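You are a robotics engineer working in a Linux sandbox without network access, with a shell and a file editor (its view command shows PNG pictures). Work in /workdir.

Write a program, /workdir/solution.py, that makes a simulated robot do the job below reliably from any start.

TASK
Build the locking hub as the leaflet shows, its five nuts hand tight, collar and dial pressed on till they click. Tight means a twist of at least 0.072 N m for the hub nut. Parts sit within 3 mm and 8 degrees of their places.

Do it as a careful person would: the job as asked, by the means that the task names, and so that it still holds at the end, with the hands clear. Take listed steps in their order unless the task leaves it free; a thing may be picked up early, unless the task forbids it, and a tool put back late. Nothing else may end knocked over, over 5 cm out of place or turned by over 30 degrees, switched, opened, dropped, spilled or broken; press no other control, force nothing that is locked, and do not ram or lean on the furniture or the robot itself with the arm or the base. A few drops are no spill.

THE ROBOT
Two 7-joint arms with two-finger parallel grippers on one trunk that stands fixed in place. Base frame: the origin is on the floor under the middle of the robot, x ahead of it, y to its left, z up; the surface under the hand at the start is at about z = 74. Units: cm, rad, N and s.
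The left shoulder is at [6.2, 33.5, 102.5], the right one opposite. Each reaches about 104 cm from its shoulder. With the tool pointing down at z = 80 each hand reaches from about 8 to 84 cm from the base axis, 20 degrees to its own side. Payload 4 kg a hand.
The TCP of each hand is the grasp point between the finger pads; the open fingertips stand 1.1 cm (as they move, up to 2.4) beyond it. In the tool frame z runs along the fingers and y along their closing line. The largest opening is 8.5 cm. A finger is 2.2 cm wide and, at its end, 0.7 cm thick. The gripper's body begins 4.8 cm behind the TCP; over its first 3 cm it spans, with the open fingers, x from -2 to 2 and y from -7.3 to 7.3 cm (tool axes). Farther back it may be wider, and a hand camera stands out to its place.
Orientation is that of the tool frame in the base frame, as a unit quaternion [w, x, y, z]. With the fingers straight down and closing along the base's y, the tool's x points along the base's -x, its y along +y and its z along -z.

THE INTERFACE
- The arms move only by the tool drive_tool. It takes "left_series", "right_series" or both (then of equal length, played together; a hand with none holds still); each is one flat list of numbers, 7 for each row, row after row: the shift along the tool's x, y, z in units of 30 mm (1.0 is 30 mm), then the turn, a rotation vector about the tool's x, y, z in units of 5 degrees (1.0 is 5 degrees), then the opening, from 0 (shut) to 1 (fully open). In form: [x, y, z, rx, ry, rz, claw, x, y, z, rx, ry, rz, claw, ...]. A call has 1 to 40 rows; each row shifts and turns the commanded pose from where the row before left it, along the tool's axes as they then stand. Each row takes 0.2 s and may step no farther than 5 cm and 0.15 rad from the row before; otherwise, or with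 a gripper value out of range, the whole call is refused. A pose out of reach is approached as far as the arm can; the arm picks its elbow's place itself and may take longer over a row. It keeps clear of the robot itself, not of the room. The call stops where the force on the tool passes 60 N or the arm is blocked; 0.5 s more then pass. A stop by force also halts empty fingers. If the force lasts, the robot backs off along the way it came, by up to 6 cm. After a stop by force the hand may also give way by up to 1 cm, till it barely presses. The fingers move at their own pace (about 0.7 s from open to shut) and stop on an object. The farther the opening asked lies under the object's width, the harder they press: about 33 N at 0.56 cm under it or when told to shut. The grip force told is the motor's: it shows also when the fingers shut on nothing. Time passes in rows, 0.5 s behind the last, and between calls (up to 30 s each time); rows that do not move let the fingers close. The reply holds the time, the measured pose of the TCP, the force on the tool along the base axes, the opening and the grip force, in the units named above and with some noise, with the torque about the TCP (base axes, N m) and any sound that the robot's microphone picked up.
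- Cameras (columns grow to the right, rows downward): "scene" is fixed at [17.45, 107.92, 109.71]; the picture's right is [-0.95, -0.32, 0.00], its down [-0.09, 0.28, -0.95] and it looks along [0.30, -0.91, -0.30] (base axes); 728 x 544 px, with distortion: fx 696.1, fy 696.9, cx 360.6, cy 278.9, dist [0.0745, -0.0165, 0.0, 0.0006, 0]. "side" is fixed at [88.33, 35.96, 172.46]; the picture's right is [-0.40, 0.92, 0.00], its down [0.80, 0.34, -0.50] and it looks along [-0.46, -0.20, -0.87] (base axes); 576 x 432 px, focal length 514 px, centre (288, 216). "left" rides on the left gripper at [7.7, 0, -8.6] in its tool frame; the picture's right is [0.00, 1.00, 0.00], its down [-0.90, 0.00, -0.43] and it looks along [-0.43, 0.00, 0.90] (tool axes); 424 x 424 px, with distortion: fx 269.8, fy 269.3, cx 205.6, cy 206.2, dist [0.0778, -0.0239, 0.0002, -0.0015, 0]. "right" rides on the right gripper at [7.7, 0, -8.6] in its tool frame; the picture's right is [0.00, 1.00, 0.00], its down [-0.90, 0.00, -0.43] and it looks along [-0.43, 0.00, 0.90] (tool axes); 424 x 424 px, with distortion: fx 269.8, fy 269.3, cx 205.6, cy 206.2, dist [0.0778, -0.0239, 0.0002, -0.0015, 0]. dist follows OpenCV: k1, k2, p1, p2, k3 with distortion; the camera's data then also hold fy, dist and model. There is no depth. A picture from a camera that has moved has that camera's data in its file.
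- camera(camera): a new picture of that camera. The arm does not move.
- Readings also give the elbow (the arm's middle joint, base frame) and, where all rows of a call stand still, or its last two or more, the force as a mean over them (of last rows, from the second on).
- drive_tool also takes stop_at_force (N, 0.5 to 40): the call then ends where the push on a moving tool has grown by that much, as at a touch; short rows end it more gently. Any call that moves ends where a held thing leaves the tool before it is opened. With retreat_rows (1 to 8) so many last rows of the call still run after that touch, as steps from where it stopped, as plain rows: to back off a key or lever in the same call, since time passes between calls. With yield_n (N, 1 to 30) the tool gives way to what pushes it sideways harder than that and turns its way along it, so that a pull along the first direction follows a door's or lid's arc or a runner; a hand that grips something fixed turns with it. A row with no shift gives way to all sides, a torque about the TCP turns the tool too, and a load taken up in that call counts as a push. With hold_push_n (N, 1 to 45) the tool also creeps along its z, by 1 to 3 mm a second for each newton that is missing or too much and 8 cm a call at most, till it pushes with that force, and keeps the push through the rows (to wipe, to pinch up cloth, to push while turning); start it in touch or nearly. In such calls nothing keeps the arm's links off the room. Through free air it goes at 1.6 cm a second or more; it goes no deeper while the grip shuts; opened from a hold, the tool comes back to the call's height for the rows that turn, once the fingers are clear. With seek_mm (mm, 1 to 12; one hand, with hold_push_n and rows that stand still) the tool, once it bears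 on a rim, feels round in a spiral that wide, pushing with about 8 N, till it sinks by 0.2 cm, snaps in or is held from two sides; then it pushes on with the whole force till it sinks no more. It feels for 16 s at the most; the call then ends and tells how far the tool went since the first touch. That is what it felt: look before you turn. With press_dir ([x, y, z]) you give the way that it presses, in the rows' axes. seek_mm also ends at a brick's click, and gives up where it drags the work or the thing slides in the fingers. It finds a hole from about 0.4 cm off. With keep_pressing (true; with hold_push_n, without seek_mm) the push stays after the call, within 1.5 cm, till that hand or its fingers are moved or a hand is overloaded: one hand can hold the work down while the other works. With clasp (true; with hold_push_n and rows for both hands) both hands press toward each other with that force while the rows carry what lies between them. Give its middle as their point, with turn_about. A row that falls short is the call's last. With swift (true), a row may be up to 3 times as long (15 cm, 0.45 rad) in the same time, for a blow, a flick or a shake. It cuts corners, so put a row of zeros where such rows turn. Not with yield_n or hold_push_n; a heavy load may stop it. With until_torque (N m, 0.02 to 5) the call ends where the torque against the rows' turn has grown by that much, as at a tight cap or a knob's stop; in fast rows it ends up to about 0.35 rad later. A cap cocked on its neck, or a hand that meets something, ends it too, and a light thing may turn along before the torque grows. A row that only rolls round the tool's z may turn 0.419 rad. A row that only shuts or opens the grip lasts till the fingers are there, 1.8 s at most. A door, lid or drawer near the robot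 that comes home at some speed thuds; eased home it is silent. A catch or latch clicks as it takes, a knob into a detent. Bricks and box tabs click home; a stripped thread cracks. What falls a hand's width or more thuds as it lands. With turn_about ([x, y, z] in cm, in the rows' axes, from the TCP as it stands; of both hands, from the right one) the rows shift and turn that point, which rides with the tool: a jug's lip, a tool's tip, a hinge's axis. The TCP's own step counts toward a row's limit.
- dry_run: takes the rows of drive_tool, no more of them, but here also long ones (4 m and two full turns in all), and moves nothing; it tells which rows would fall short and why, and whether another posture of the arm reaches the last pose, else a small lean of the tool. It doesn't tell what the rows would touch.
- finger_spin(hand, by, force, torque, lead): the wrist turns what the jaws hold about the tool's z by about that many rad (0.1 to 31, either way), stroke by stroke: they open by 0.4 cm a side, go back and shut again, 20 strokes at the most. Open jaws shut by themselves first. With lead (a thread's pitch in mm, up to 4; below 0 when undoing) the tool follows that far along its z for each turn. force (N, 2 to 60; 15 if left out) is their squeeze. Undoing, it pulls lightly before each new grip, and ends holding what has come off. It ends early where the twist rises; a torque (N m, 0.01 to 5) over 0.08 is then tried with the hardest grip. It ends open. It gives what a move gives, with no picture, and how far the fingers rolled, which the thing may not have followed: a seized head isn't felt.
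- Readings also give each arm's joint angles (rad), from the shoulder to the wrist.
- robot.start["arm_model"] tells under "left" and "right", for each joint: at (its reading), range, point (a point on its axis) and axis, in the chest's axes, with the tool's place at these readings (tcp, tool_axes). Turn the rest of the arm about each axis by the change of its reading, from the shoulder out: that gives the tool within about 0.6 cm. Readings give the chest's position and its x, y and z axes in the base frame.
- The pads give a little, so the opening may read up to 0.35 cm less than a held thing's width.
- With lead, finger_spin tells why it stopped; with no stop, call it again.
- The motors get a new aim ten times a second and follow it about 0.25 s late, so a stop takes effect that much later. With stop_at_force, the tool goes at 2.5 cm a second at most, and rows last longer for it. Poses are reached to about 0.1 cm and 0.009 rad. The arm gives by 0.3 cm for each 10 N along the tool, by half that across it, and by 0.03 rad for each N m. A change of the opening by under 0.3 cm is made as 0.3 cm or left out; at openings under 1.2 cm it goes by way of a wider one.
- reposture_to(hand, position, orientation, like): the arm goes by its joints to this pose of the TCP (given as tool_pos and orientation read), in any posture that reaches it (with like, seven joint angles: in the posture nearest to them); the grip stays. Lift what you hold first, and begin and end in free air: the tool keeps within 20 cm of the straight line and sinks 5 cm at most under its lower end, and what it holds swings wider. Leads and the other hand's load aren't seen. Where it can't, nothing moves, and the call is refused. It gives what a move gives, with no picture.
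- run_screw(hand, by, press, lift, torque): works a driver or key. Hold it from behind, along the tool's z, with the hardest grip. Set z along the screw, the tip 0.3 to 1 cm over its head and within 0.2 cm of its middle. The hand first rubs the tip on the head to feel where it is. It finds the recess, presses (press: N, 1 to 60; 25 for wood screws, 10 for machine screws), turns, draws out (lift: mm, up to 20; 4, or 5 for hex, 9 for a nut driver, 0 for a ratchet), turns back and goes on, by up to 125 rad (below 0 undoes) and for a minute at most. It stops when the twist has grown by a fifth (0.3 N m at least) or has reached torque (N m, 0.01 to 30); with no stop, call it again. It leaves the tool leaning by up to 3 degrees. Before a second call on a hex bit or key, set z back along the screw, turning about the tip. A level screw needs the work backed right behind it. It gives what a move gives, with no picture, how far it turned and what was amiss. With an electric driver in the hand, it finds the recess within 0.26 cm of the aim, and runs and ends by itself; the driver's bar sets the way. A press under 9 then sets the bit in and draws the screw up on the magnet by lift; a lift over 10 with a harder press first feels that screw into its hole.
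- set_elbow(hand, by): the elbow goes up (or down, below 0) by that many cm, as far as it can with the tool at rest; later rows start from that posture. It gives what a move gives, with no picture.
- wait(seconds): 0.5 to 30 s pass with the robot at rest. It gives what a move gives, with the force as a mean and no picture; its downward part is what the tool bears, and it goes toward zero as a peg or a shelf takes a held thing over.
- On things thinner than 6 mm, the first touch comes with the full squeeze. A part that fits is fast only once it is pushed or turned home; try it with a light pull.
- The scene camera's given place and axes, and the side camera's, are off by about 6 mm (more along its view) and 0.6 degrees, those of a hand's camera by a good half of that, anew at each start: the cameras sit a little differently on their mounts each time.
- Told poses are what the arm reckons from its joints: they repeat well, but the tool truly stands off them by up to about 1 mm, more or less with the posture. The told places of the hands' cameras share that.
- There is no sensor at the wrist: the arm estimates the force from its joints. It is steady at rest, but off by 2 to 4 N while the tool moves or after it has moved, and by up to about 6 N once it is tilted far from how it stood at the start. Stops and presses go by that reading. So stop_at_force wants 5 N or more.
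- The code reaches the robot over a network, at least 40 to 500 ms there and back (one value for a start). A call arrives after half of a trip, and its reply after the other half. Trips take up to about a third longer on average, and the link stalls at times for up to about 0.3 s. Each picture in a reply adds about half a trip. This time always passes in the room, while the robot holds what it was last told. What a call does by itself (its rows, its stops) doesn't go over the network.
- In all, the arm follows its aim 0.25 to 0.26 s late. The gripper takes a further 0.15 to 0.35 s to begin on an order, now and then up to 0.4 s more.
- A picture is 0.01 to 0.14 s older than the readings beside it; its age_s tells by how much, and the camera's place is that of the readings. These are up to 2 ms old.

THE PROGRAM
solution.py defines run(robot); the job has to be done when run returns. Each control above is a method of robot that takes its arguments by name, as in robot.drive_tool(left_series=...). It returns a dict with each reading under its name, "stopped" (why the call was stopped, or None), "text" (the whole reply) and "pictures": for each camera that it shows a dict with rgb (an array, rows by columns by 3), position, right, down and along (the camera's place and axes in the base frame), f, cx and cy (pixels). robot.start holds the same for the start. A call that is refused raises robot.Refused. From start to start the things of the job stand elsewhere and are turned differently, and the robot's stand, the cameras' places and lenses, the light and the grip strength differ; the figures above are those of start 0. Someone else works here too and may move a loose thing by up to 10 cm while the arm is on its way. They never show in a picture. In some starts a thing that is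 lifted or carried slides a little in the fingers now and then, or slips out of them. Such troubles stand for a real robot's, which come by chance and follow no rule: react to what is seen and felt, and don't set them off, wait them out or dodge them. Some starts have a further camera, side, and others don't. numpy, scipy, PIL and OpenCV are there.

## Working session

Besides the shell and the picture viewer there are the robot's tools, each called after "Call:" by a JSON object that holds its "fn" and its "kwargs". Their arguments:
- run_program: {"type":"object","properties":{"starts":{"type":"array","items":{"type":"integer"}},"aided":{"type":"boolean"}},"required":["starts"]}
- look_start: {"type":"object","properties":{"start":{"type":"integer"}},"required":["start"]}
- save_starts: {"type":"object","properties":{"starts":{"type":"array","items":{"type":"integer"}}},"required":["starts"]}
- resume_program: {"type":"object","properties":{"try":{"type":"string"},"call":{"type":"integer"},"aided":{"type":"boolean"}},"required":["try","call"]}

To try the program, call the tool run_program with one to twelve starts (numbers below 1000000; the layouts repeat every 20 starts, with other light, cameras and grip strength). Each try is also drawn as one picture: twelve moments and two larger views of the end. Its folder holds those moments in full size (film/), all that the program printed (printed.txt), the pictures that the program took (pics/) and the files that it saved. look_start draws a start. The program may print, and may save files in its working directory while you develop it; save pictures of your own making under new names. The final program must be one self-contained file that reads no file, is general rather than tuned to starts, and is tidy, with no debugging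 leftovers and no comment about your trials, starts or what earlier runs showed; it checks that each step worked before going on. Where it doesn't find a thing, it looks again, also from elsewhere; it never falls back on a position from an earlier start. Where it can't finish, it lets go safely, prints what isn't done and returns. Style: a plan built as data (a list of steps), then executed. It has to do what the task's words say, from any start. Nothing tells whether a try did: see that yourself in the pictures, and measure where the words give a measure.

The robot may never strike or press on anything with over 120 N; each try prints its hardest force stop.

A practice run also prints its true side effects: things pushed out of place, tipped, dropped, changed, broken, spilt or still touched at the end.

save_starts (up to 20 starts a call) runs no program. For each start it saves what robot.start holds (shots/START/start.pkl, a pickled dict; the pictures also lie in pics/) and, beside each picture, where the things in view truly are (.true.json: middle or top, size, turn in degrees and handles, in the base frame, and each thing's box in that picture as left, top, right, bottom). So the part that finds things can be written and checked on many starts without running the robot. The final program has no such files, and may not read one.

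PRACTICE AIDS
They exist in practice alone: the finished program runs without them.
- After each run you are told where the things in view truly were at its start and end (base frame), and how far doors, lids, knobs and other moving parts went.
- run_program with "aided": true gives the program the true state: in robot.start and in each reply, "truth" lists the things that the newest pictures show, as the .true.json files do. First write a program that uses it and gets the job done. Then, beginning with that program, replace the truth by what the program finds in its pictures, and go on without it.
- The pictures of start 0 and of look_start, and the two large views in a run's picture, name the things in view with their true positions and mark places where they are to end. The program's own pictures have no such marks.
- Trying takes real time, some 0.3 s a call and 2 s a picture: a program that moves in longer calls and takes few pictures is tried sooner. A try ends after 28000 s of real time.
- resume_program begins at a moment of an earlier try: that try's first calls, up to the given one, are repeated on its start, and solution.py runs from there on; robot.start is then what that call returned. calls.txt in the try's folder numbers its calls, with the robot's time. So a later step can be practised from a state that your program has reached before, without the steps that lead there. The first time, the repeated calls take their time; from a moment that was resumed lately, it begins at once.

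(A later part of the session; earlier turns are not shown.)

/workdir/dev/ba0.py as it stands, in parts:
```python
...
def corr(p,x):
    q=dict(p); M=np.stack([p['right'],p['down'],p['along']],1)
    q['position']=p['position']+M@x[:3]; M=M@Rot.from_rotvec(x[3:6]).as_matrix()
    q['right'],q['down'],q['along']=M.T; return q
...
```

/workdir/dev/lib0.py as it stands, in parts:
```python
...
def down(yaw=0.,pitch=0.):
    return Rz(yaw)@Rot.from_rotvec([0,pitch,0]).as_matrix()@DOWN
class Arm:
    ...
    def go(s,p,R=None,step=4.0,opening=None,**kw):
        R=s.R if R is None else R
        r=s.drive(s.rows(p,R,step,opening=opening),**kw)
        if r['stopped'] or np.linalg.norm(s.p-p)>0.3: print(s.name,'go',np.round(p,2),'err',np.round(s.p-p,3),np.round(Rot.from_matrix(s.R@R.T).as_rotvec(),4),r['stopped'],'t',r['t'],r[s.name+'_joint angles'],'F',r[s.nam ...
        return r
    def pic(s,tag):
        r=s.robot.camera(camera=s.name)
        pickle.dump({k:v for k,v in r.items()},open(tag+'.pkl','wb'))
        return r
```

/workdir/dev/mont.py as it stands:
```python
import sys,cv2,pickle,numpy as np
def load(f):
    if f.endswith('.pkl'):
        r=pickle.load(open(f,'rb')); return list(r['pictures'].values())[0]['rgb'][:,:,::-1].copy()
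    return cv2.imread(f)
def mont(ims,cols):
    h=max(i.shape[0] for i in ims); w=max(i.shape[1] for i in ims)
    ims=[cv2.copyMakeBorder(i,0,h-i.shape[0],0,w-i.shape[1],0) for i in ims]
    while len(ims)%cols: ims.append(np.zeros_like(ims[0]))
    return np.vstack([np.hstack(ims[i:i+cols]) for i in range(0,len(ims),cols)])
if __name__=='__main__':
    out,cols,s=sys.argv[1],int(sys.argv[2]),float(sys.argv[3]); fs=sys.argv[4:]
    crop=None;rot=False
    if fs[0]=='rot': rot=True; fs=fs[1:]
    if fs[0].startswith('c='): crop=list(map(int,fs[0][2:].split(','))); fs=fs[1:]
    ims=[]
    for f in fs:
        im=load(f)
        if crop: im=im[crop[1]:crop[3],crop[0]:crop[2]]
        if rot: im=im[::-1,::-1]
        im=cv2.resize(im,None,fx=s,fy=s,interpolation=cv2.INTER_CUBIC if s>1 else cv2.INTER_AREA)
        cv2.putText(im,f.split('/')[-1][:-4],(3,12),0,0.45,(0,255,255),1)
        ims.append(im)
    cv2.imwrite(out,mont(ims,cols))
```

View /workdir/dev/a.png

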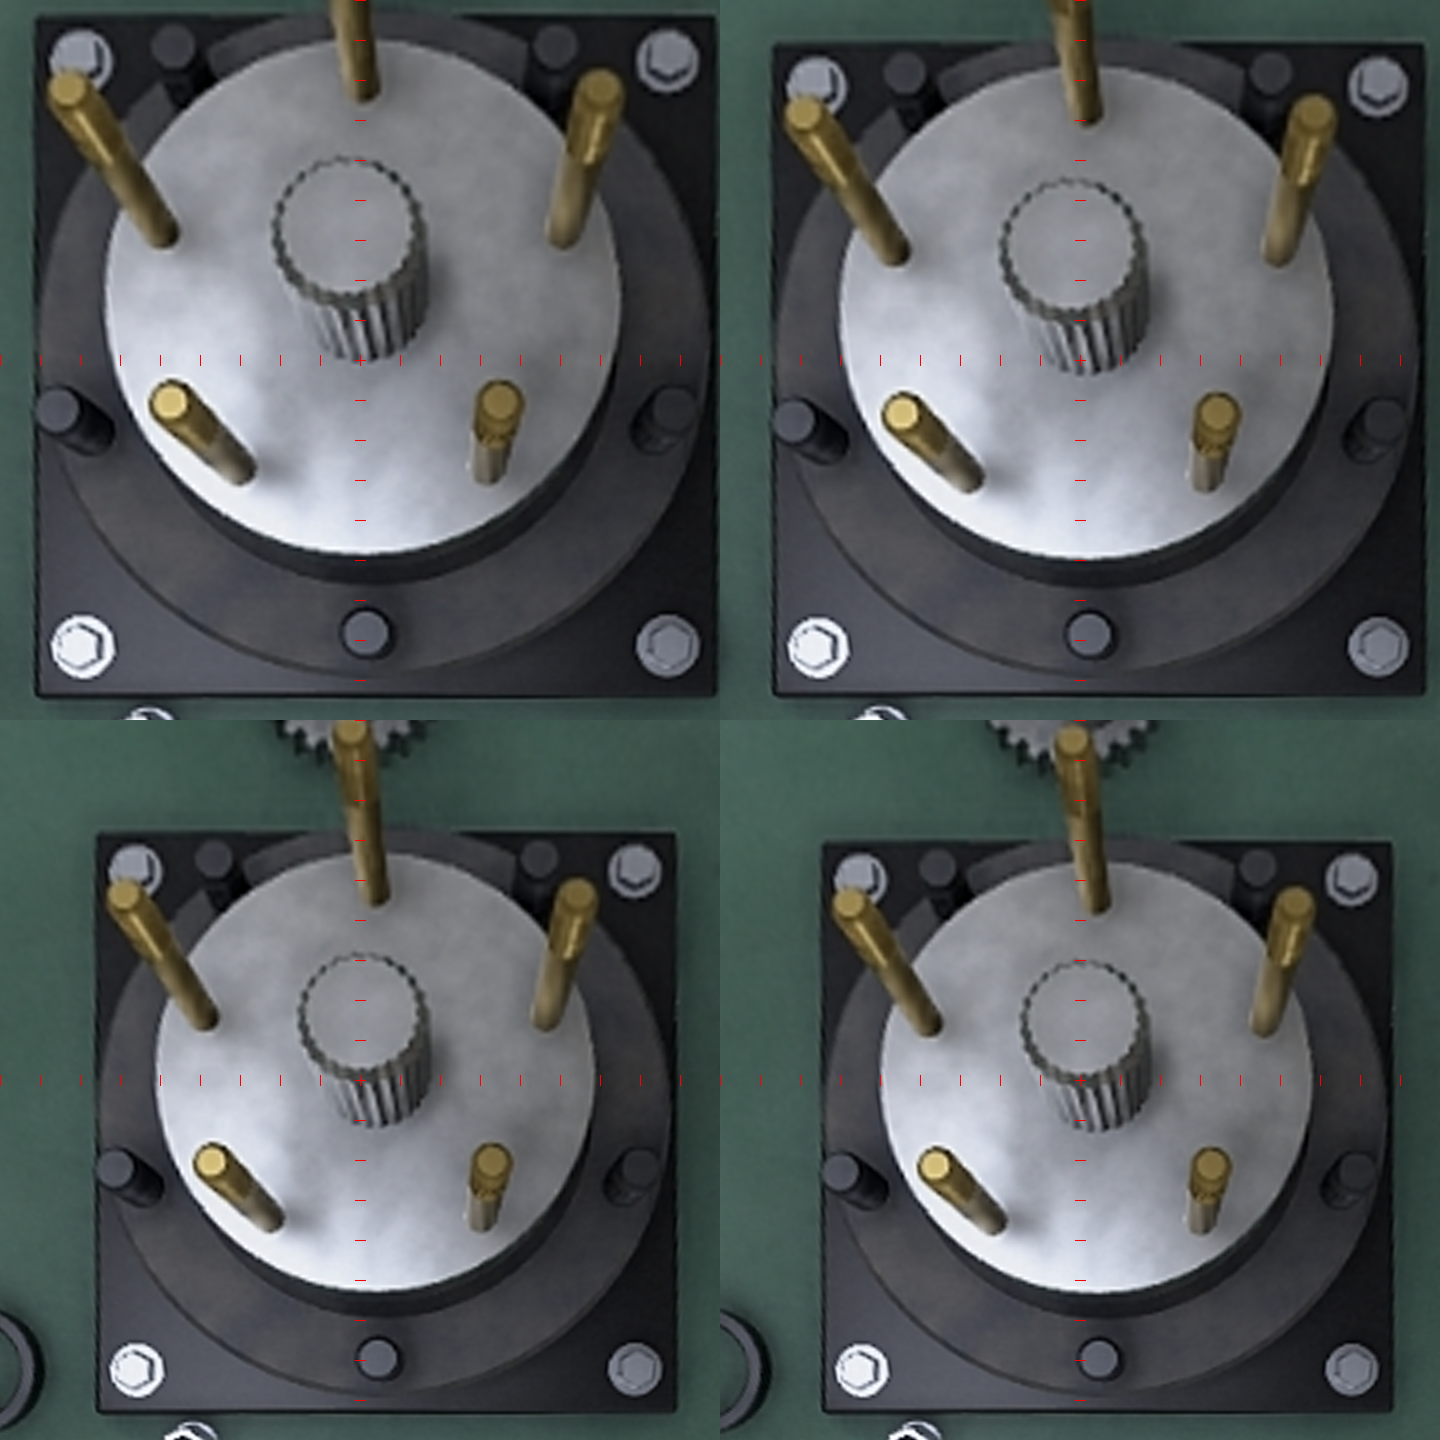

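View /workdir/dev/b.png

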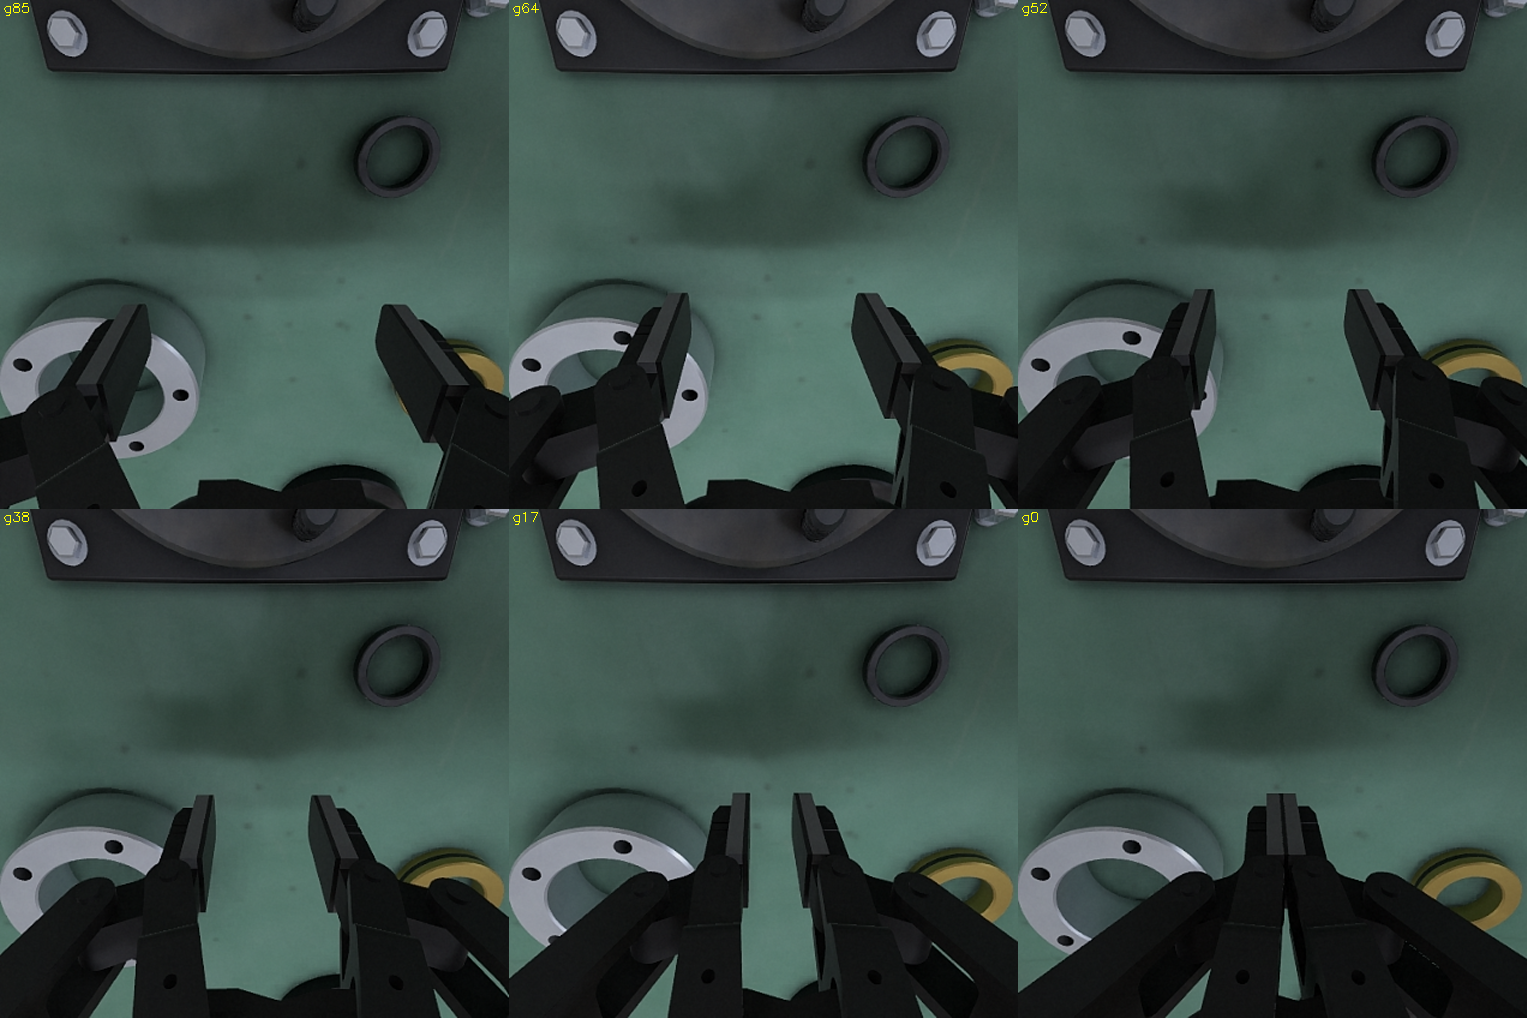

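```bash
mkdir -p /workdir/src; cd /workdir/src; cat > 10_geometry.py <<'E'
# ----------------------------------------------------------------------------- geometry

def turn(vector):
    return Rotation.from_rotvec(vector).as_matrix()


def turn_z(angle):
    return turn([0.0, 0.0, angle])


def pointing_down(yaw):
    """Tool axes with the fingers straight down; at yaw 0 the camera is on the robot's side."""
    return turn_z(yaw) @ np.diag([-1.0, 1.0, -1.0])


def wrap(angle, period=2 * math.pi):
    return (angle + period / 2) % period - period / 2


def polar(radius, angle):
    return np.stack([radius * np.cos(angle), radius * np.sin(angle)], -1)


def length(vector):
    return float(np.linalg.norm(vector))


def make_pose(xy, z=TABLE, yaw=0.0):
    """A pose is x, y, z of a thing's foot, its leans about x and y, and its yaw."""
    return np.array([xy[0], xy[1], z, 0.0, 0.0, yaw])


def axes_of(pose):
    return turn([pose[3], pose[4], 0.0]) @ turn_z(pose[5])


def to_world(pose, points):
    return np.asarray(points) @ axes_of(pose).T + pose[:3]


def to_local(pose, points):
    return (np.asarray(points) - pose[:3]) @ axes_of(pose)


def pose_from(position, axes):
    lean = np.cross([0.0, 0.0, 1.0], axes[:, 2])
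    lean *= math.atan2(length(lean), axes[2, 2]) / max(length(lean), 1e-9)
    flat = turn(lean).T @ axes
    return np.r_[position, lean[:2], math.atan2(flat[1, 0], flat[0, 0])]


def with_z(xy, z):
    xy = np.asarray(xy, float)
    return np.concatenate([xy, np.broadcast_to(z, xy.shape[:-1])[..., None]], -1)


class Tube:
    """An upright cylinder, with a bore if one is given. `edges` names the ones that show well:
    t top rim, i top of the bore, b bottom rim, j bottom of the bore, s sides."""

    def __init__(self, radius, z0, z1, bore=0.0, at=(0.0, 0.0), edges="tibs"):
        self.radius, self.z0, self.z1, self.bore = radius, z0, z1, bore
        self.at, self.edges = np.array(at, float), edges

    def moved(self, xy, z):
        return Tube(self.radius, self.z0 + z, self.z1 + z, self.bore, self.at + xy, self.edges)

    def outline(self, eye, spacing):
        """Points on the edges and the edges' directions there."""
        rims = {"t": (self.radius, self.z1), "b": (self.radius, self.z0),
                "i": (self.bore, self.z1), "j": (self.bore, self.z0)}
        for key, (radius, z) in rims.items():
            if key in self.edges and radius > 0:
                angle = np.linspace(0, 2 * math.pi, max(12, int(2 * math.pi * radius / spacing)), False)
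                yield with_z(self.at + polar(radius, angle), z), with_z(polar(1.0, angle + math.pi / 2), 0.0)
        away = eye[:2] - self.at
        if "s" in self.edges and length(away) > 1.5 * self.radius:
            z = np.arange(self.z0 + spacing, self.z1 - spacing / 2, 2 * spacing)
            for side in (-1, 1):
                angle = math.atan2(away[1], away[0]) + side * math.acos(self.radius / length(away))
                foot = np.tile(self.at + polar(self.radius, angle), (len(z), 1))
                yield with_z(foot, z), np.tile([0.0, 0.0, 1.0], (len(z), 1))

    def hides(self, points, eye, skin=0.012):
        ray = eye - points
        rise = np.maximum(ray[:, 2], 1e-6)
        enter = np.clip((self.z0 + skin - points[:, 2]) / rise, 0, 1)
        leave = np.clip((self.z1 - skin - points[:, 2]) / rise, 0, 1)
        start, flat = points[:, :2] - self.at, ray[:, :2]
        nearest = np.clip(-(start * flat).sum(1) / ((flat * flat).sum(1) + 1e-9), enter, leave)
        near, first, last = (np.hypot(*(start + t[:, None] * flat).T) for t in (nearest, enter, leave))
        return (leave > enter) & (near < self.radius - skin) & (np.maximum(first, last) > self.bore + skin)

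    def distance(self, points):
        """How far points lie outside it; the bore counts as filled."""
        out = np.hypot(*(points[:, :2] - self.at).T) - self.radius
        return np.maximum(out, points[:, 2] - self.z1)


class Block:
    """An upright prism over a convex polygon whose corners run anticlockwise."""

    def __init__(self, corners, z0, z1, edges="tbs"):
        self.corners, self.z0, self.z1, self.edges = np.array(corners, float), z0, z1, edges
        self.sides = np.roll(self.corners, -1, 0) - self.corners
        self.normals = self.sides[:, ::-1] * [1, -1] / np.hypot(*self.sides.T)[:, None]
        self.offsets = (self.normals * self.corners).sum(1)

    def moved(self, xy, z):
        return Block(self.corners + xy, self.z0 + z, self.z1 + z, self.edges)

    def outline(self, eye, spacing):
        for corner, side in zip(self.corners, self.sides):
            count = max(2, int(length(side) / spacing))
            along = corner + side * ((np.arange(count) + 0.5) / count)[:, None]
            for key, z in (("t", self.z1), ("b", self.z0)):
                if key in self.edges:
                    yield with_z(along, z), with_z(np.tile(side / length(side), (count, 1)), 0.0)
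            if "s" in self.edges:
                z = np.arange(self.z0 + spacing, self.z1 - spacing / 2, 2 * spacing)
                yield with_z(np.tile(corner, (len(z), 1)), z), np.tile([0.0, 0.0, 1.0], (len(z), 1))

    def hides(self, points, eye, skin=0.012):
        normals = np.r_[with_z(self.normals, 0.0), [[0, 0, 1], [0, 0, -1]]]
        room = np.r_[self.offsets, self.z1, -self.z0] - skin - points @ normals.T
        rate = (eye - points) @ normals.T
        cross = room / np.where(np.abs(rate) < 1e-9, 1e-9, rate)
        enter = np.where(rate < 0, cross, 0).max(1)
        leave = np.where(rate >= 0, cross, 1).min(1)
        return leave > np.maximum(enter, 0)

    def distance(self, points):
        out = (points[:, :2] @ self.normals.T - self.offsets).max(1)
        return np.maximum(out, points[:, 2] - self.z1)


def rectangle(half_x, half_y):
    return [(half_x, half_y), (-half_x, half_y), (-half_x, -half_y), (half_x, -half_y)]


def fingertip(gap):
    """How far the fingertips stand beyond the TCP at this opening."""
    return math.sqrt(5.715 ** 2 - (gap / 2 - 0.49) ** 2) - 3.26


E
cat > 30_vision.py <<'E'
# ----------------------------------------------------------------------------- pictures

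class Picture:
    """A hand camera's picture. `mount` is the hand's correction of the told camera pose."""

    def __init__(self, shot, mount, gap):
        self.rgb = np.asarray(shot["rgb"], np.float32)
        self.soft = cv2.GaussianBlur(self.rgb, (0, 0), 0.7)
        self.told_place = np.array(shot["position"], float)
        told = np.stack([shot["right"], shot["down"], shot["along"]], 1)
        self.told_axes = Rotation.from_matrix(told).as_matrix()
        self.focal = np.array([shot["f"], shot.get("fy", shot["f"])], float)
        self.centre = np.array([shot["cx"], shot["cy"]], float)
        self.dist = np.array(shot.get("dist", np.zeros(5)), float)
        self.mount = mount
        self.tool_axes = self.told_axes @ CAMERA_AXES.T
        self.tool_place = self.told_place - self.tool_axes @ CAMERA_PLACE
        self.clear = self.past_gripper(gap)

    def camera(self, mount=None):
        mount = self.mount if mount is None else mount
        return self.told_place + self.told_axes @ mount[:3], self.told_axes @ turn(mount[3:])

    def project(self, points, mount=None):
        place, axes = self.camera(mount)
        seen = (points - place) @ axes
        depth = np.maximum(seen[..., 2], 0.5)
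        x, y = np.clip(seen[..., 0] / depth, -1.3, 1.3), np.clip(seen[..., 1] / depth, -1.3, 1.3)
        k1, k2, p1, p2, k3 = self.dist
        r2 = x * x + y * y
        radial = 1 + r2 * (k1 + r2 * (k2 + r2 * k3))
        u = x * radial + 2 * p1 * x * y + p2 * (r2 + 2 * x * x)
        v = y * radial + p1 * (r2 + 2 * y * y) + 2 * p2 * x * y
        return np.stack([u, v], -1) * self.focal + self.centre

    def past_gripper(self, gap):
        """Mask of the pixels that the hand itself does not cover."""
        mask = np.full(self.rgb.shape[:2], 255, np.uint8)
        for box in hand_boxes(gap):
            corners = np.array(list(itertools.product(*box)))
            pixels = self.project(corners @ self.tool_axes.T + self.tool_place)
            cv2.fillConvexPoly(mask, cv2.convexHull(np.round(pixels).astype(np.int32)), 0)
        margin = 5 if self.mount.any() else 35
        return cv2.erode(mask, np.ones((margin, margin), np.uint8))

    def sample(self, image, pixels, mode=cv2.INTER_LINEAR):
        flat = pixels.reshape(-1, 2).astype(np.float32)
        grid = np.pad(flat, ((0, 1024 - len(flat) % 1024), (0, 0))).reshape(-1, 1024, 2)
        values = cv2.remap(image, grid, None, mode).reshape(-1, *image.shape[2:])
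        return values[:len(flat)].reshape(*pixels.shape[:-1], *image.shape[2:])

    def shows(self, pixels):
        inside = ((pixels > 4) & (pixels < np.array(self.rgb.shape[1::-1]) - 5)).all(-1)
        return inside & (self.sample(self.clear, pixels, cv2.INTER_NEAREST) > 0)

    def edges(self, solids, pose, pitch=2.0):
        """The model's edge points that are in view, with their pixels and normals in the picture."""
        eye = to_local(pose, self.camera()[0])
        spacing = pitch * length(eye) / self.focal[0]
        pieces = [piece for solid in solids for piece in solid.outline(eye, spacing)]
        points, along = (np.concatenate(column) for column in zip(*pieces))
        pixels = self.project(to_world(pose, points))
        keep = self.shows(pixels)
        for solid in solids:
            keep &= ~solid.hides(points, eye)
        points, pixels = points[keep], pixels[keep]
        run = self.project(to_world(pose, points + 0.01 * along[keep])) - pixels
        normals = run[:, ::-1] * [1, -1] / (np.hypot(*run.T)[:, None] + 1e-9)
        return points, pixels, normals

    def contrast(self, pixels, normals):
        """Colour change across an edge, per pixel and relative to the brightness there."""
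        one, other = (self.sample(self.soft, pixels + side * 0.6 * normals) for side in (-1, 1))
        return np.linalg.norm(one - other, axis=-1) / (1.2 * ((one + other).mean(-1) / 2 + 40))

    def match(self, solids, pose, reach):
        """For each model edge point, the picture's edge within `reach` pixels, and its weight."""
        points, pixels, normals = self.edges(solids, pose)
        steps = np.arange(-reach - 0.5, reach + 0.51, 0.5)
        profile = self.contrast(pixels[:, None] + steps[:, None] * normals[:, None], normals[:, None])
        before, middle, after = profile[:, :-2], profile[:, 1:-1], profile[:, 2:]
        peaks = (middle >= before) & (middle > after)
        merit = peaks * np.sqrt(middle) * np.exp(-0.7 * (steps[1:-1] / reach) ** 2)
        best = np.arange(len(points)), merit.argmax(1)
        bend = np.minimum((before - 2 * middle + after)[best], -1e-6)
        offset = steps[1:-1][best[1]] + np.clip(0.25 * (before - after)[best] / bend, -0.3, 0.3)
        weight = peaks[best] * np.clip((middle[best] - 0.03) / 0.12, 0, 1)
        return points, pixels + offset[:, None] * normals, normals, weight


def scan(picture, solids, pose, span, step, yaws=(0.0,)):
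    """The shift and turn of a pose that lays the model's edges best on the picture's."""
    line = np.arange(-span, span + step / 2, step)
    shifts = with_z(np.stack(np.meshgrid(line, line), -1).reshape(-1, 2), 0.0)
    best_score, best_pose = 0.0, pose
    for yaw in yaws:
        turned = pose + [0, 0, 0, 0, 0, yaw]
        points, _, normals = picture.edges(solids, turned, pitch=4.0)
        if len(points) < 8:
            continue
        pixels = picture.project(to_world(turned, points) + shifts[:, None])
        contrast = picture.contrast(pixels, normals)
        scores = (contrast / (contrast + 0.12)).mean(1)
        if scores.max() > best_score:
            best_score, best_pose = scores.max(), turned + np.r_[shifts[scores.argmax()], 0, 0, 0]
    return best_pose, best_score


def fit(pictures, solids, pose, spread, mount_spread=None, reaches=(4.0, 2.5, 1.5, 1.5)):
    """Fits a pose to the edges in the pictures. `spread` tells how far each of its six numbers may
    be off (0: fixed). With `mount_spread` the camera's mount is fitted too, in place.
    Returns the pose and the share of the model's edges that were found where they belong."""
    mount = pictures[0].mount
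    spread = np.r_[spread, np.zeros(6) if mount_spread is None else mount_spread]
    free = np.flatnonzero(spread)
    prior = np.r_[pose, np.zeros(6)]
    state = np.r_[pose, mount]
    share = 0.0
    for reach in reaches:
        matches = [picture.match(solids, state[:6], reach) for picture in pictures]
        weight = np.concatenate([match[3] for match in matches])
        if len(weight) < 12:
            return state[:6], 0.0

        def misses(x):
            return np.concatenate([((picture.project(to_world(x[:6], points), x[6:]) - found) * normals).sum(1)
                                   for picture, (points, found, normals, _) in zip(pictures, matches)])

        miss = misses(state)
        slopes = np.stack([(misses(state + 1e-4 * np.eye(12)[k]) - miss) / 1e-4 for k in free], 1)
        change = np.zeros(len(free))
        for _ in range(6):
            robust = 0.3 * weight / (1 + ((miss + slopes @ change) / (0.3 * reach)) ** 2)
            normal = slopes.T @ (slopes * robust[:, None]) + np.diag(spread[free] ** -2.0)
            change = -np.linalg.solve(normal, slopes.T @ (robust * miss) + (state - prior)[free] / spread[free] ** 2)
        state[free] += change
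        if mount_spread is not None:
            mount[:] = state[6:]
        share = float(np.mean(np.minimum(3 * weight, 1) * (np.abs(miss + slopes @ change) < 0.9)))
    return state[:6], share


E
cat > 00_head.py <<'E'
import itertools
import math

import cv2
import numpy as np
from scipy.spatial.transform import Rotation

TABLE = 74.0


E
cat > 20_models.py <<'E'
# ----------------------------------------------------------------------------- the hand

CAMERA_PLACE = np.array([7.7, 0.0, -8.6])
CAMERA_AXES = turn([0.0, -0.4455, 0.0]) @ turn_z(math.pi / 2)


def hand_boxes(gap):
    """The fingers, their links and the gripper's body, as x, y and z ranges in tool axes."""
    tip, inner = fingertip(gap), gap / 2
    boxes = [((-3.0, 3.0), (-3.8, 3.8), (-7.8, -6.0))]
    for x, y0, y1, z0, z1 in ((1.1, inner, inner + 0.75, tip - 3.8, tip),
                              (0.8, inner + 0.7, inner + 1.5, tip - 3.8, tip - 0.9),
                              (1.4, inner + 0.4, inner + 3.0, tip - 6.0, tip - 3.6),
                              (2.0, max(inner - 1.0, 0.0), inner + 3.2, -7.8, tip - 4.2)):
        boxes += [((-x, x), (y0, y1), (z0, z1)), ((-x, x), (-y1, -y0), (z0, z1))]
    return boxes


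E
cd ../dev; cat > load.py <<'E'
import glob,pickle,os
for _f in sorted(glob.glob('/workdir/src/[0-9]*.py')):
    exec(compile(open(_f).read(),_f,'exec'))
def shot(f):
    r=pickle.load(open(f,'rb')); return list(r['pictures'].values())[0]
def draw(pic,items,s=3,crop=None,match=False):
    im=cv2.resize(pic.rgb[:,:,::-1].astype(np.uint8),None,fx=s,fy=s,interpolation=cv2.INTER_CUBIC)
    allp=[]
    for solids,pose in items:
        _,px,_=pic.edges(solids,pose); allp.append(px)
        for u in (px+.5)*s-.5: im[int(round(u[1])),int(round(u[0]))]=(0,0,255); 
        if s>3:
            for u in (px+.5)*s-.5: cv2.circle(im,(int(round(u[0])),int(round(u[1]))),1,(0,0,255),-1)
    if crop=='mask':
        m=cv2.resize(pic.clear,None,fx=s,fy=s,interpolation=cv2.INTER_NEAREST); im[m==0]//=2; im[m==0,0]+=80
    elif crop:
        a=np.concatenate(allp); c=((a.min(0)+a.max(0))/2*s).astype(int) if len(a) else np.array([212,212])*s
        im=cv2.getRectSubPix(im,(crop,crop),(float(c[0]),float(c[1])))
    return im
from mont import mont
E
cat > t1.py <<'E'
from load import *
r=pickle.load(open('../shots/0/start.pkl','rb'))
A=np.array(r['arm_model']['left']['tool_axes']); p=r['pictures']['left']
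print(A@np.stack([p['right'],p['down'],p['along']],1)); print(CAMERA_AXES)
for s in range(0,20,3):
  r=pickle.load(open(f'../shots/{s}/start.pkl','rb'))
  for h in ('left','right'):
    P=Picture(r['pictures'][h],np.zeros(6),8.5); print(np.round(P.tool_axes.T@(np.array(r[h+'_tool_pos'])-P.tool_place),2),np.round(Rotation.from_matrix(P.tool_axes.T@np.array(r['arm_model'][h]['tool_axes']).T).as_rotvec(),4),P.focal,P.centre,P.rgb.shape)
m=np.array([-0.69,0.15,-0.45,0.0003,0.0028,-0.002])
ims=[draw(Picture(shot(f'../runs/004_start0/g{g}.pkl'),m,g/10),[],1,'mask') for g in (85,64,52,38,17,0)]
cv2.imwrite('a.png',mont(ims,3))
E
python3 t1.py
```

```text
[[-3.00160000e-04 -9.02486040e-01 -4.30619730e-01]
 [ 1.00000016e+00 -5.84560000e-04  3.90280000e-04]
 [-6.00000000e-04 -4.30619600e-01  9.02486300e-01]]
[[ 2.00372013e-16 -9.02395324e-01 -4.30909132e-01]
 [ 1.00000000e+00  2.22044605e-16  0.00000000e+00]
 [ 9.56810479e-17 -4.30909132e-01  9.02395324e-01]]
[0.03 0.06 0.01] [ 0.0006 -0.0003 -0.0003] [269.8 269.3] [205.6 206.2] (424, 424, 3)
[-0.04 -0.06  0.17] [ 0.0005 -0.0002 -0.0004] [269.8 269.3] [205.6 206.2] (424, 424, 3)
[0.01 0.04 0.01] [ 0.0003 -0.001   0.0006] [269.8 269.3] [205.6 206.2] (424, 424, 3)
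[-0.08 -0.06  0.2 ] [ 0.0004 -0.001   0.0001] [269.8 269.3] [205.6 206.2] (424, 424, 3)
[ 0.08 -0.02  0.  ] [-0.0011 -0.0009  0.0002] [269.8 269.3] [205.6 206.2] (424, 424, 3)
[0.   0.08 0.19] [-0.0011 -0.0005  0.0003] [269.8 269.3] [205.6 206.2] (424, 424, 3)
[ 0.08  0.06 -0.16] [-0.0013 -0.0023  0.001 ] [269.8 269.3] [205.6 206.2] (424, 424, 3)
[-0.08  0.    0.17] [-0.0012 -0.0026  0.0008] [269.8 269.3] [205.6 206.2] (424, 424, 3)
[-0.06  0.03  0.01] [-0.0012  0.0013 -0.0006] [269.8 269.3] [205.6 206.2] (424, 424, 3)
[ 0.1  -0.04  0.2 ] [-0.0014  0.0011 -0.0003] [269.8 269.3] [205.6 206.2] (424, 424, 3)
[-0.03 -0.06  0.01] [ 0.0011 -0.0019 -0.0014] [269.8 269.3] [205.6 206.2] (424, 424, 3)
[ 0.06 -0.01  0.13] [ 0.0011 -0.0017 -0.0012] [269.8 269.3] [205.6 206.2] (424, 424, 3)
[ 0.04  0.07 -0.02] [ 0.0009 -0.0003  0.0007] [269.8 269.3] [205.6 206.2] (424, 424, 3)
[-0.05  0.    0.18] [ 0.0007 -0.0004  0.0009] [269.8 269.3] [205.6 206.2] (424, 424, 3)
```

View /workdir/dev/a.png

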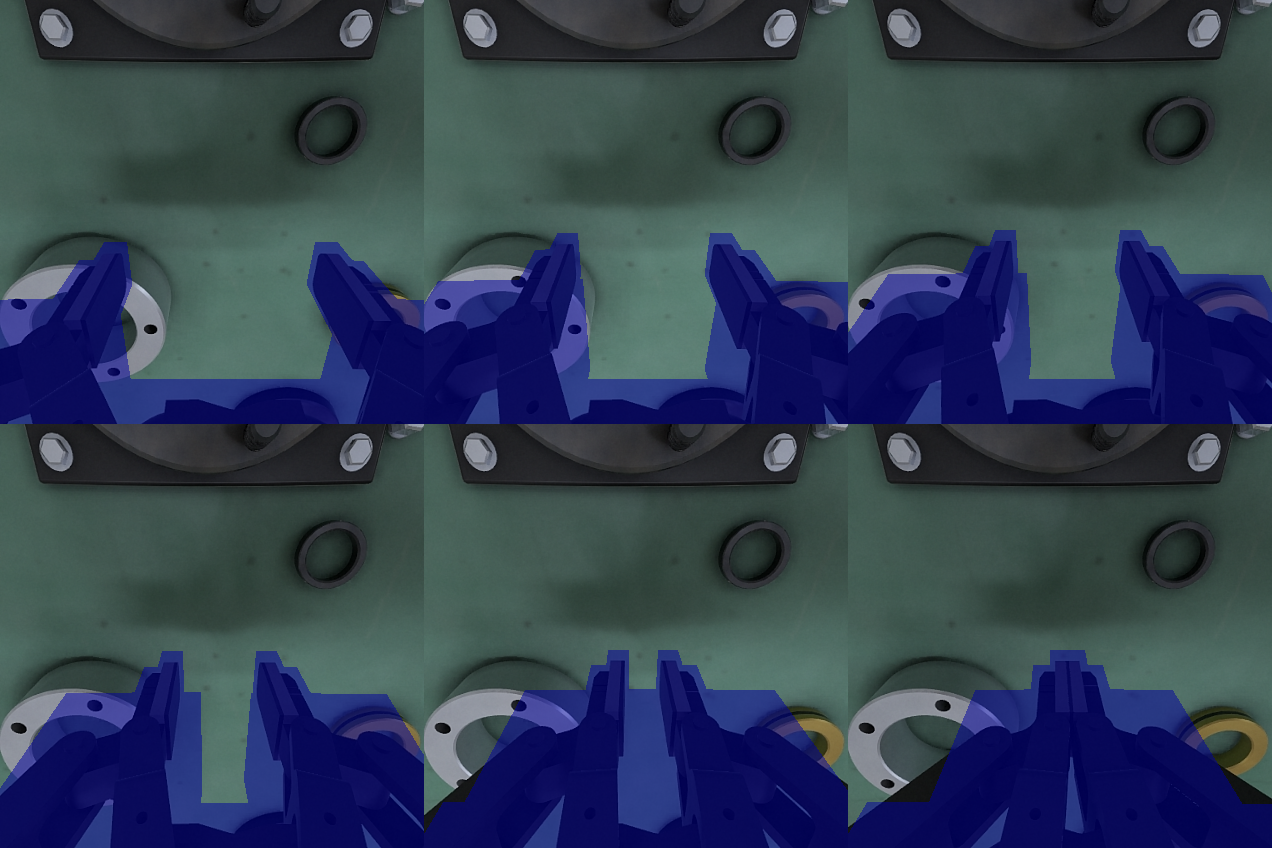

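```bash
cd /workdir; python3 - <<'E'
s=open('dev/lib0.py').read()
s=s.replace("pickle.dump({k:v for k,v in r.items()},open(tag+'.pkl','wb'))","pickle.dump(dict(r,reading={k:v for k,v in s.r.items() if k!='pictures'}),open(tag+'.pkl','wb'))")
open('dev/lib0.py','w').write(s)
E
cat > dev/e5.py <<'E'
def run(robot):
    L=Arm(robot,'left'); R=Arm(robot,'right')
    pickle.dump(robot.start,open('start.pkl','wb'))
    H=np.array([47.5,11.0])
    def hub(A,sg):
        for k,(yaw,z,back) in enumerate([(0,100,0),(0,89.5,0),(0.8,89.5,0),(1.6,89.5,0),(2.4,89.5,0),(3.1,89.5,0),(3.1,100,0),(1.6,92,4),(0,89,5)]):
            p=H-back*np.array([np.cos(sg*yaw),np.sin(sg*yaw)])
            if k==7: A.go([*p,z+3],down(sg*2.3))
            A.go([*p,z],down(sg*yaw)); A.pic(A.name+'hub%d'%k)
    def part(A,name,x,y,z,sg,yaws=(0,1.5)):
        A.go([A.p[0],A.p[1],92]); A.go([x,y,92],down(sg*yaws[0]))
        k=0
        for yaw in yaws:
            for back,dz in ((0,0),(6,-1)) :
                p=np.array([x,y])-back*np.array([np.cos(sg*yaw),np.sin(sg*yaw)])
                A.go([*p,z+dz],down(sg*yaw)); A.pic('%s%d'%(name,k)); k+=1
    hub(L,1)
    part(L,'gear',60.9,12.1,89,1,(1.0,))
    part(L,'body',55.7,35.8,84,1)
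    part(L,'cover',39.7,52.8,81,1)
    part(L,'ring',34.4,37.8,80,1)
    part(L,'collar',40.3,23.1,80,1,(-0.3,))
    L.go([40,40,100],down(0))
    hub(R,-1)
    part(R,'rack',50.5,-14,83,-1,(0,0.7))
    part(R,'nut',51.8,-29.3,79.5,-1,(0,0.7))
    part(R,'dial',32,-28,82,-1)
    R.go([32+4,-28,80],down(0,-0.5)); R.go([32-2,-28,79],down(0,-0.7)); R.pic('dial4')
    R.go([40,-30,100],down(0))
E
cat dev/lib0.py dev/e5.py > solution.py
```

```text
(no output)
```

Call:
{"fn": "run_program", "kwargs": {"starts": [0,20,40], "aided": true}}

```text
start 0: the program ran to its end; ended at 124 s after 115 calls; force stops 0; side effects: none; picture: runs/006_start0/film.png
truly, at the start (base frame, cm): thrust washer middle [55.1, -16.9, 77.2], turned -63.0 degrees; drive gear middle [60.9, 12.1, 75.2], turned -173.0 degrees; clutch ring middle [34.4, 37.8, 74.7], turned 159.0 degrees; hub body middle [55.7, 35.8, 75.7], turned 162.0 degrees; hub cover middle [39.7, 52.8, 74.6], turned 25.0 degrees; stud spacer middle [45.6, -11.2, 77.2], turned -63.0 degrees; stud spacer middle [47.8, -15.6, 77.2], turned -63.0 degrees; stud spacer middle [50.1, -20.1, 77.2], turned -63.0 degrees; stud spacer middle [50.6, -7.3, 77.2], turned -63.0 degrees; stud spacer middle [52.5, -11.2, 77.2], turned -63.0 degrees; retaining collar middle [40.3, 23.1, 74.4], turned -145.0 degrees; hub nut middle [38.3, -2.9, 74.6], turned 174.0 degrees; hub nut middle [26.9, -15.3, 74.6], turned 177.0 degrees; hub nut middle [62.5, -8.1, 74.6], turned 95.0 degrees; hub nut middle [38.0, 16.8, 74.6], turned -98.0 degrees; hub nut middle [51.8, -29.3, 74.6], turned 157.0 degrees
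truly, at the end (base frame, cm): thrust washer middle [55.1, -16.9, 77.2], turned -63.0 degrees; drive gear middle [60.9, 12.1, 75.2], turned -173.0 degrees; clutch ring middle [34.4, 37.8, 74.7], turned 159.0 degrees; hub body middle [55.7, 35.8, 75.7], turned 162.0 degrees; hub cover middle [39.7, 52.8, 74.6], turned 25.0 degrees; stud spacer middle [45.6, -11.2, 77.2], turned -63.0 degrees; stud spacer middle [47.8, -15.6, 77.2], turned -63.0 degrees; stud spacer middle [50.1, -20.1, 77.2], turned -63.0 degrees; stud spacer middle [50.6, -7.3, 77.2], turned -63.0 degrees; stud spacer middle [52.5, -11.2, 77.2], turned -63.0 degrees; retaining collar middle [40.3, 23.1, 74.4], turned -145.0 degrees; hub nut middle [38.3, -2.9, 74.6], turned 174.0 degrees; hub nut middle [26.9, -15.3, 74.6], turned 177.0 degrees; hub nut middle [62.5, -8.1, 74.6], turned 95.0 degrees; hub nut middle [38.0, 16.8, 74.6], turned -98.0 degrees; hub nut middle [51.8, -29.3, 74.6], turned 157.0 degrees
right go [ 26. -28.  81.] err [0.89 0.08 0.2 ] [ 0.004 -0.004 -0.002] None t 113.8 [-0.621, 0.67, -1.218, 2.532, 1.138, 0.695, 1.604] F [0.1, -0.3, 0.7] []
right go [ 36 -28  80] err [-1.99  2.69  0.47] [ 0.1732  0.1815 -0.6618] None t 120.6 [-0.204, 0.641, -0.97, 2.532, 1.578, 0.752, 0.34] F [1.7, -0.9, -1.1] []
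right go [ 30 -28  79] err [3.99 2.65 1.45] [ 0.2366  0.3723 -0.6363] None t 121.6 [-0.309, 0.789, -1.192, 2.532, 1.564, 0.965, 0.337] F [0.8, 0.0, 0.1] []

start 20: the program ran to its end; ended at 142 s after 115 calls; force stops 0; side effects: none; picture: runs/006_start20/film.png
truly, at the start (base frame, cm): thrust washer middle [55.1, -16.9, 77.2], turned -63.0 degrees; drive gear middle [60.9, 12.1, 75.2], turned -173.0 degrees; clutch ring middle [34.4, 37.8, 74.7], turned 159.0 degrees; hub body middle [55.7, 35.8, 75.7], turned 162.0 degrees; hub cover middle [39.7, 52.8, 74.6], turned 25.0 degrees; stud spacer middle [45.6, -11.2, 77.2], turned -63.0 degrees; stud spacer middle [47.8, -15.6, 77.2], turned -63.0 degrees; stud spacer middle [50.1, -20.1, 77.2], turned -63.0 degrees; stud spacer middle [50.6, -7.3, 77.2], turned -63.0 degrees; stud spacer middle [52.5, -11.2, 77.2], turned -63.0 degrees; retaining collar middle [40.3, 23.1, 74.4], turned -145.0 degrees; hub nut middle [38.3, -2.9, 74.6], turned 174.0 degrees; hub nut middle [26.9, -15.3, 74.6], turned 177.0 degrees; hub nut middle [62.5, -8.1, 74.6], turned 95.0 degrees; hub nut middle [38.0, 16.8, 74.6], turned -98.0 degrees; hub nut middle [51.8, -29.3, 74.6], turned 157.0 degrees
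truly, at the end (base frame, cm): thrust washer middle [55.1, -16.9, 77.2], turned -63.0 degrees; drive gear middle [60.9, 12.1, 75.2], turned -173.0 degrees; clutch ring middle [34.4, 37.8, 74.7], turned 159.0 degrees; hub body middle [55.7, 35.8, 75.7], turned 162.0 degrees; hub cover middle [39.7, 52.8, 74.6], turned 25.0 degrees; stud spacer middle [45.6, -11.2, 77.2], turned -63.0 degrees; stud spacer middle [47.8, -15.6, 77.2], turned -63.0 degrees; stud spacer middle [50.1, -20.1, 77.2], turned -63.0 degrees; stud spacer middle [50.6, -7.3, 77.2], turned -63.0 degrees; stud spacer middle [52.5, -11.2, 77.2], turned -63.0 degrees; retaining collar middle [40.3, 23.1, 74.4], turned -145.0 degrees; hub nut middle [38.3, -2.9, 74.6], turned 174.0 degrees; hub nut middle [26.9, -15.3, 74.6], turned 177.0 degrees; hub nut middle [62.5, -8.1, 74.6], turned 95.0 degrees; hub nut middle [38.0, 16.8, 74.6], turned -98.0 degrees; hub nut middle [51.8, -29.3, 74.6], turned 157.0 degrees
right go [ 26. -28.  81.] err [1.   0.   0.18] [0.004 0.    0.002] None t 130.3 [-0.661, 0.775, -1.335, 2.525, 1.18, 0.822, 1.532] F [0.8, 0.5, -1.1] []
right go [ 36 -28  80] err [-1.98  2.73  0.48] [ 0.1793  0.1786 -0.6693] None t 138.0 [-0.288, 0.749, -1.141, 2.534, 1.573, 0.909, 0.316] F [1.2, 0.3, -1.2] []
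right go [ 30 -28  79] err [4.03 2.73 1.51] [ 0.249   0.3704 -0.6521] None t 138.9 [-0.286, 0.747, -1.141, 2.534, 1.571, 0.909, 0.314] F [1.1, 0.3, -1.0] []

start 40: the program ran to its end; ended at 158 s after 115 calls; force stops 0; side effects: none; picture: runs/006_start40/film.png
truly, at the start (base frame, cm): thrust washer middle [55.1, -16.9, 77.2], turned -63.0 degrees; drive gear middle [60.9, 12.1, 75.2], turned -173.0 degrees; clutch ring middle [34.4, 37.8, 74.7], turned 159.0 degrees; hub body middle [55.7, 35.8, 75.7], turned 162.0 degrees; hub cover middle [39.7, 52.8, 74.6], turned 25.0 degrees; stud spacer middle [45.6, -11.2, 77.2], turned -63.0 degrees; stud spacer middle [47.8, -15.6, 77.2], turned -63.0 degrees; stud spacer middle [50.1, -20.1, 77.2], turned -63.0 degrees; stud spacer middle [50.6, -7.3, 77.2], turned -63.0 degrees; stud spacer middle [52.5, -11.2, 77.2], turned -63.0 degrees; retaining collar middle [40.3, 23.1, 74.4], turned -145.0 degrees; hub nut middle [38.3, -2.9, 74.6], turned 174.0 degrees; hub nut middle [26.9, -15.3, 74.6], turned 177.0 degrees; hub nut middle [62.5, -8.1, 74.6], turned 95.0 degrees; hub nut middle [38.0, 16.8, 74.6], turned -98.0 degrees; hub nut middle [51.8, -29.3, 74.6], turned 157.0 degrees
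truly, at the end (base frame, cm): thrust washer middle [55.1, -16.9, 77.2], turned -63.0 degrees; drive gear middle [60.9, 12.1, 75.2], turned -173.0 degrees; clutch ring middle [34.4, 37.8, 74.7], turned 159.0 degrees; hub body middle [55.7, 35.8, 75.7], turned 162.0 degrees; hub cover middle [39.7, 52.8, 74.6], turned 25.0 degrees; stud spacer middle [45.6, -11.2, 77.2], turned -63.0 degrees; stud spacer middle [47.8, -15.6, 77.2], turned -63.0 degrees; stud spacer middle [50.1, -20.1, 77.2], turned -63.0 degrees; stud spacer middle [50.6, -7.3, 77.2], turned -63.0 degrees; stud spacer middle [52.5, -11.2, 77.2], turned -63.0 degrees; retaining collar middle [40.3, 23.1, 74.4], turned -145.0 degrees; hub nut middle [38.3, -2.9, 74.6], turned 174.0 degrees; hub nut middle [26.9, -15.3, 74.6], turned 177.0 degrees; hub nut middle [62.5, -8.1, 74.6], turned 95.0 degrees; hub nut middle [38.0, 16.8, 74.6], turned -98.0 degrees; hub nut middle [51.8, -29.3, 74.6], turned 157.0 degrees
right go [ 26. -28.  81.] err [ 0.84 -0.04  0.12] [0.    0.    0.004] None t 144.7 [-0.642, 0.728, -1.285, 2.531, 1.164, 0.768, 1.56] F [0.5, 0.3, -0.4] []
right go [ 36 -28  80] err [-1.91  2.63  0.45] [ 0.1681  0.1844 -0.6502] None t 153.3 [-0.216, 0.649, -0.984, 2.531, 1.578, 0.763, 0.356] F [0.2, -1.5, 1.6] []
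right go [ 30 -28  79] err [4.1  2.63 1.47] [ 0.2339  0.3767 -0.6349] None t 154.3 [-0.216, 0.649, -0.984, 2.531, 1.576, 0.763, 0.356] F [0.2, -1.4, 1.4] []
```

```bash
cd /workdir/dev; cat > t2.py <<'E'
from load import *
def quatR(q): return Rotation.from_quat([q[1],q[2],q[3],q[0]]).as_matrix()
for s in (0,20,40):
  for h,names in (('left',['lefthub%d'%k for k in (0,1,3,5,6)]+['cover0','ring0']),('right',['righthub%d'%k for k in (0,1,3,5,6)]+['nut0','dial0'])):
    out=[]
    for n in names:
        r=pickle.load(open(f'../runs/006_start{s}/{n}.pkl','rb')); P=Picture(r['pictures'][h],np.zeros(6),8.5); rd=r['reading']
        out.append(np.r_[P.tool_axes.T@(np.array(rd[h+'_tool_pos'])-P.tool_place),100*Rotation.from_matrix(P.tool_axes.T@quatR(rd[h+'_orientation'])).as_rotvec()])
    print(s,h,np.round(np.mean(out,0),2),np.round(np.std(out,0),2))
for h in('left','right'):
  for k in range(9):
    rd=pickle.load(open(f'../runs/006_start0/{h}hub{k}.pkl','rb'))['reading']; print(h,k,rd['t'],rd[h+'_joint angles'],rd.get(h+" joints allow a turn about the tool's z of"))
E
python3 t2.py; cd ../runs/006_start20; python3 ../../dev/mont.py ../../dev/a.png 4 1.9 c=100,40,310,270 gear1.pkl body1.pkl cover1.pkl ring1.pkl collar1.pkl rack1.pkl rack2.pkl nut0.pkl nut1.pkl dial0.pkl dial2.pkl dial3.pkl
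```

```text
0 left [ 0.    0.02  0.02  0.05 -0.01 -0.1 ] [0.04 0.04 0.02 0.11 0.11 0.11]
0 right [-0.01  0.01  0.18 -0.02 -0.08 -0.06] [0.05 0.04 0.01 0.11 0.06 0.07]
20 left [ 0.02 -0.04 -0.    0.04  0.02  0.14] [0.03 0.05 0.02 0.11 0.05 0.11]
20 right [ 0.02  0.01  0.15  0.11 -0.05  0.21] [0.02 0.04 0.01 0.18 0.16 0.09]
40 left [-0.    0.   -0.02  0.05 -0.03 -0.02] [0.04 0.08 0.02 0.15 0.2  0.11]
40 right [-0.01 -0.02  0.22  0.02 -0.19  0.15] [0.06 0.08 0.04 0.09 0.15 0.12]
left 0 1.2 [0.232, 0.452, -0.387, 1.463, 0.175, 1.262, 2.503] [1.396, -6.283]
left 1 2.5 [0.244, 0.571, -0.37, 1.644, 0.239, 0.972, 2.445] [1.396, -6.283]
left 2 4.6 [0.382, 0.541, -0.152, 1.651, 0.094, 0.958, 1.772] [2.094, -5.934]
left 3 6.8 [0.527, 0.531, 0.066, 1.665, -0.04, 0.946, 1.096] [2.967, -5.061]
left 4 8.9 [0.658, 0.536, 0.257, 1.665, -0.157, 0.963, 0.396] [3.665, -4.189]
left 5 10.8 [0.78, 0.553, 0.454, 1.672, -0.284, 0.979, -0.183] [4.363, -3.491]
left 6 12.3 [0.803, 0.44, 0.478, 1.484, -0.202, 1.269, -0.26] [4.363, -3.491]
left 7 16.2 [0.613, 0.543, 0.089, 1.546, -0.058, 1.056, 1.03] [2.967, -4.887]
left 8 19.5 [0.321, 0.478, -0.305, 1.813, 0.183, 0.873, 2.431] [1.571, -6.283]
right 0 71.3 [0.511, 0.897, -0.897, 0.848, 0.66, 1.616, 2.005] [5.585, -1.222]
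right 1 73.3 [0.461, 0.983, -0.885, 1.072, 0.717, 1.37, 1.916] [5.76, -1.222]
right 2 75.5 [0.518, 0.934, -0.71, 1.063, 0.571, 1.328, 1.192] [4.887, -2.094]
right 3 77.6 [0.565, 0.892, -0.559, 1.084, 0.44, 1.274, 0.466] [4.189, -2.793]
right 4 79.7 [0.649, 0.86, -0.368, 1.077, 0.29, 1.253, -0.244] [3.316, -3.665]
right 5 81.6 [0.724, 0.841, -0.197, 1.075, 0.157, 1.244, -0.866] [2.618, -4.363]
right 6 82.9 [0.724, 0.773, -0.227, 0.867, 0.161, 1.513, -0.853] [2.443, -4.189]
right 7 87.0 [0.677, 0.935, -0.489, 0.871, 0.394, 1.407, 0.494] [3.84, -2.793]
right 8 90.3 [0.485, 0.909, -0.848, 1.236, 0.665, 1.274, 1.822] [5.934, -1.396]
```

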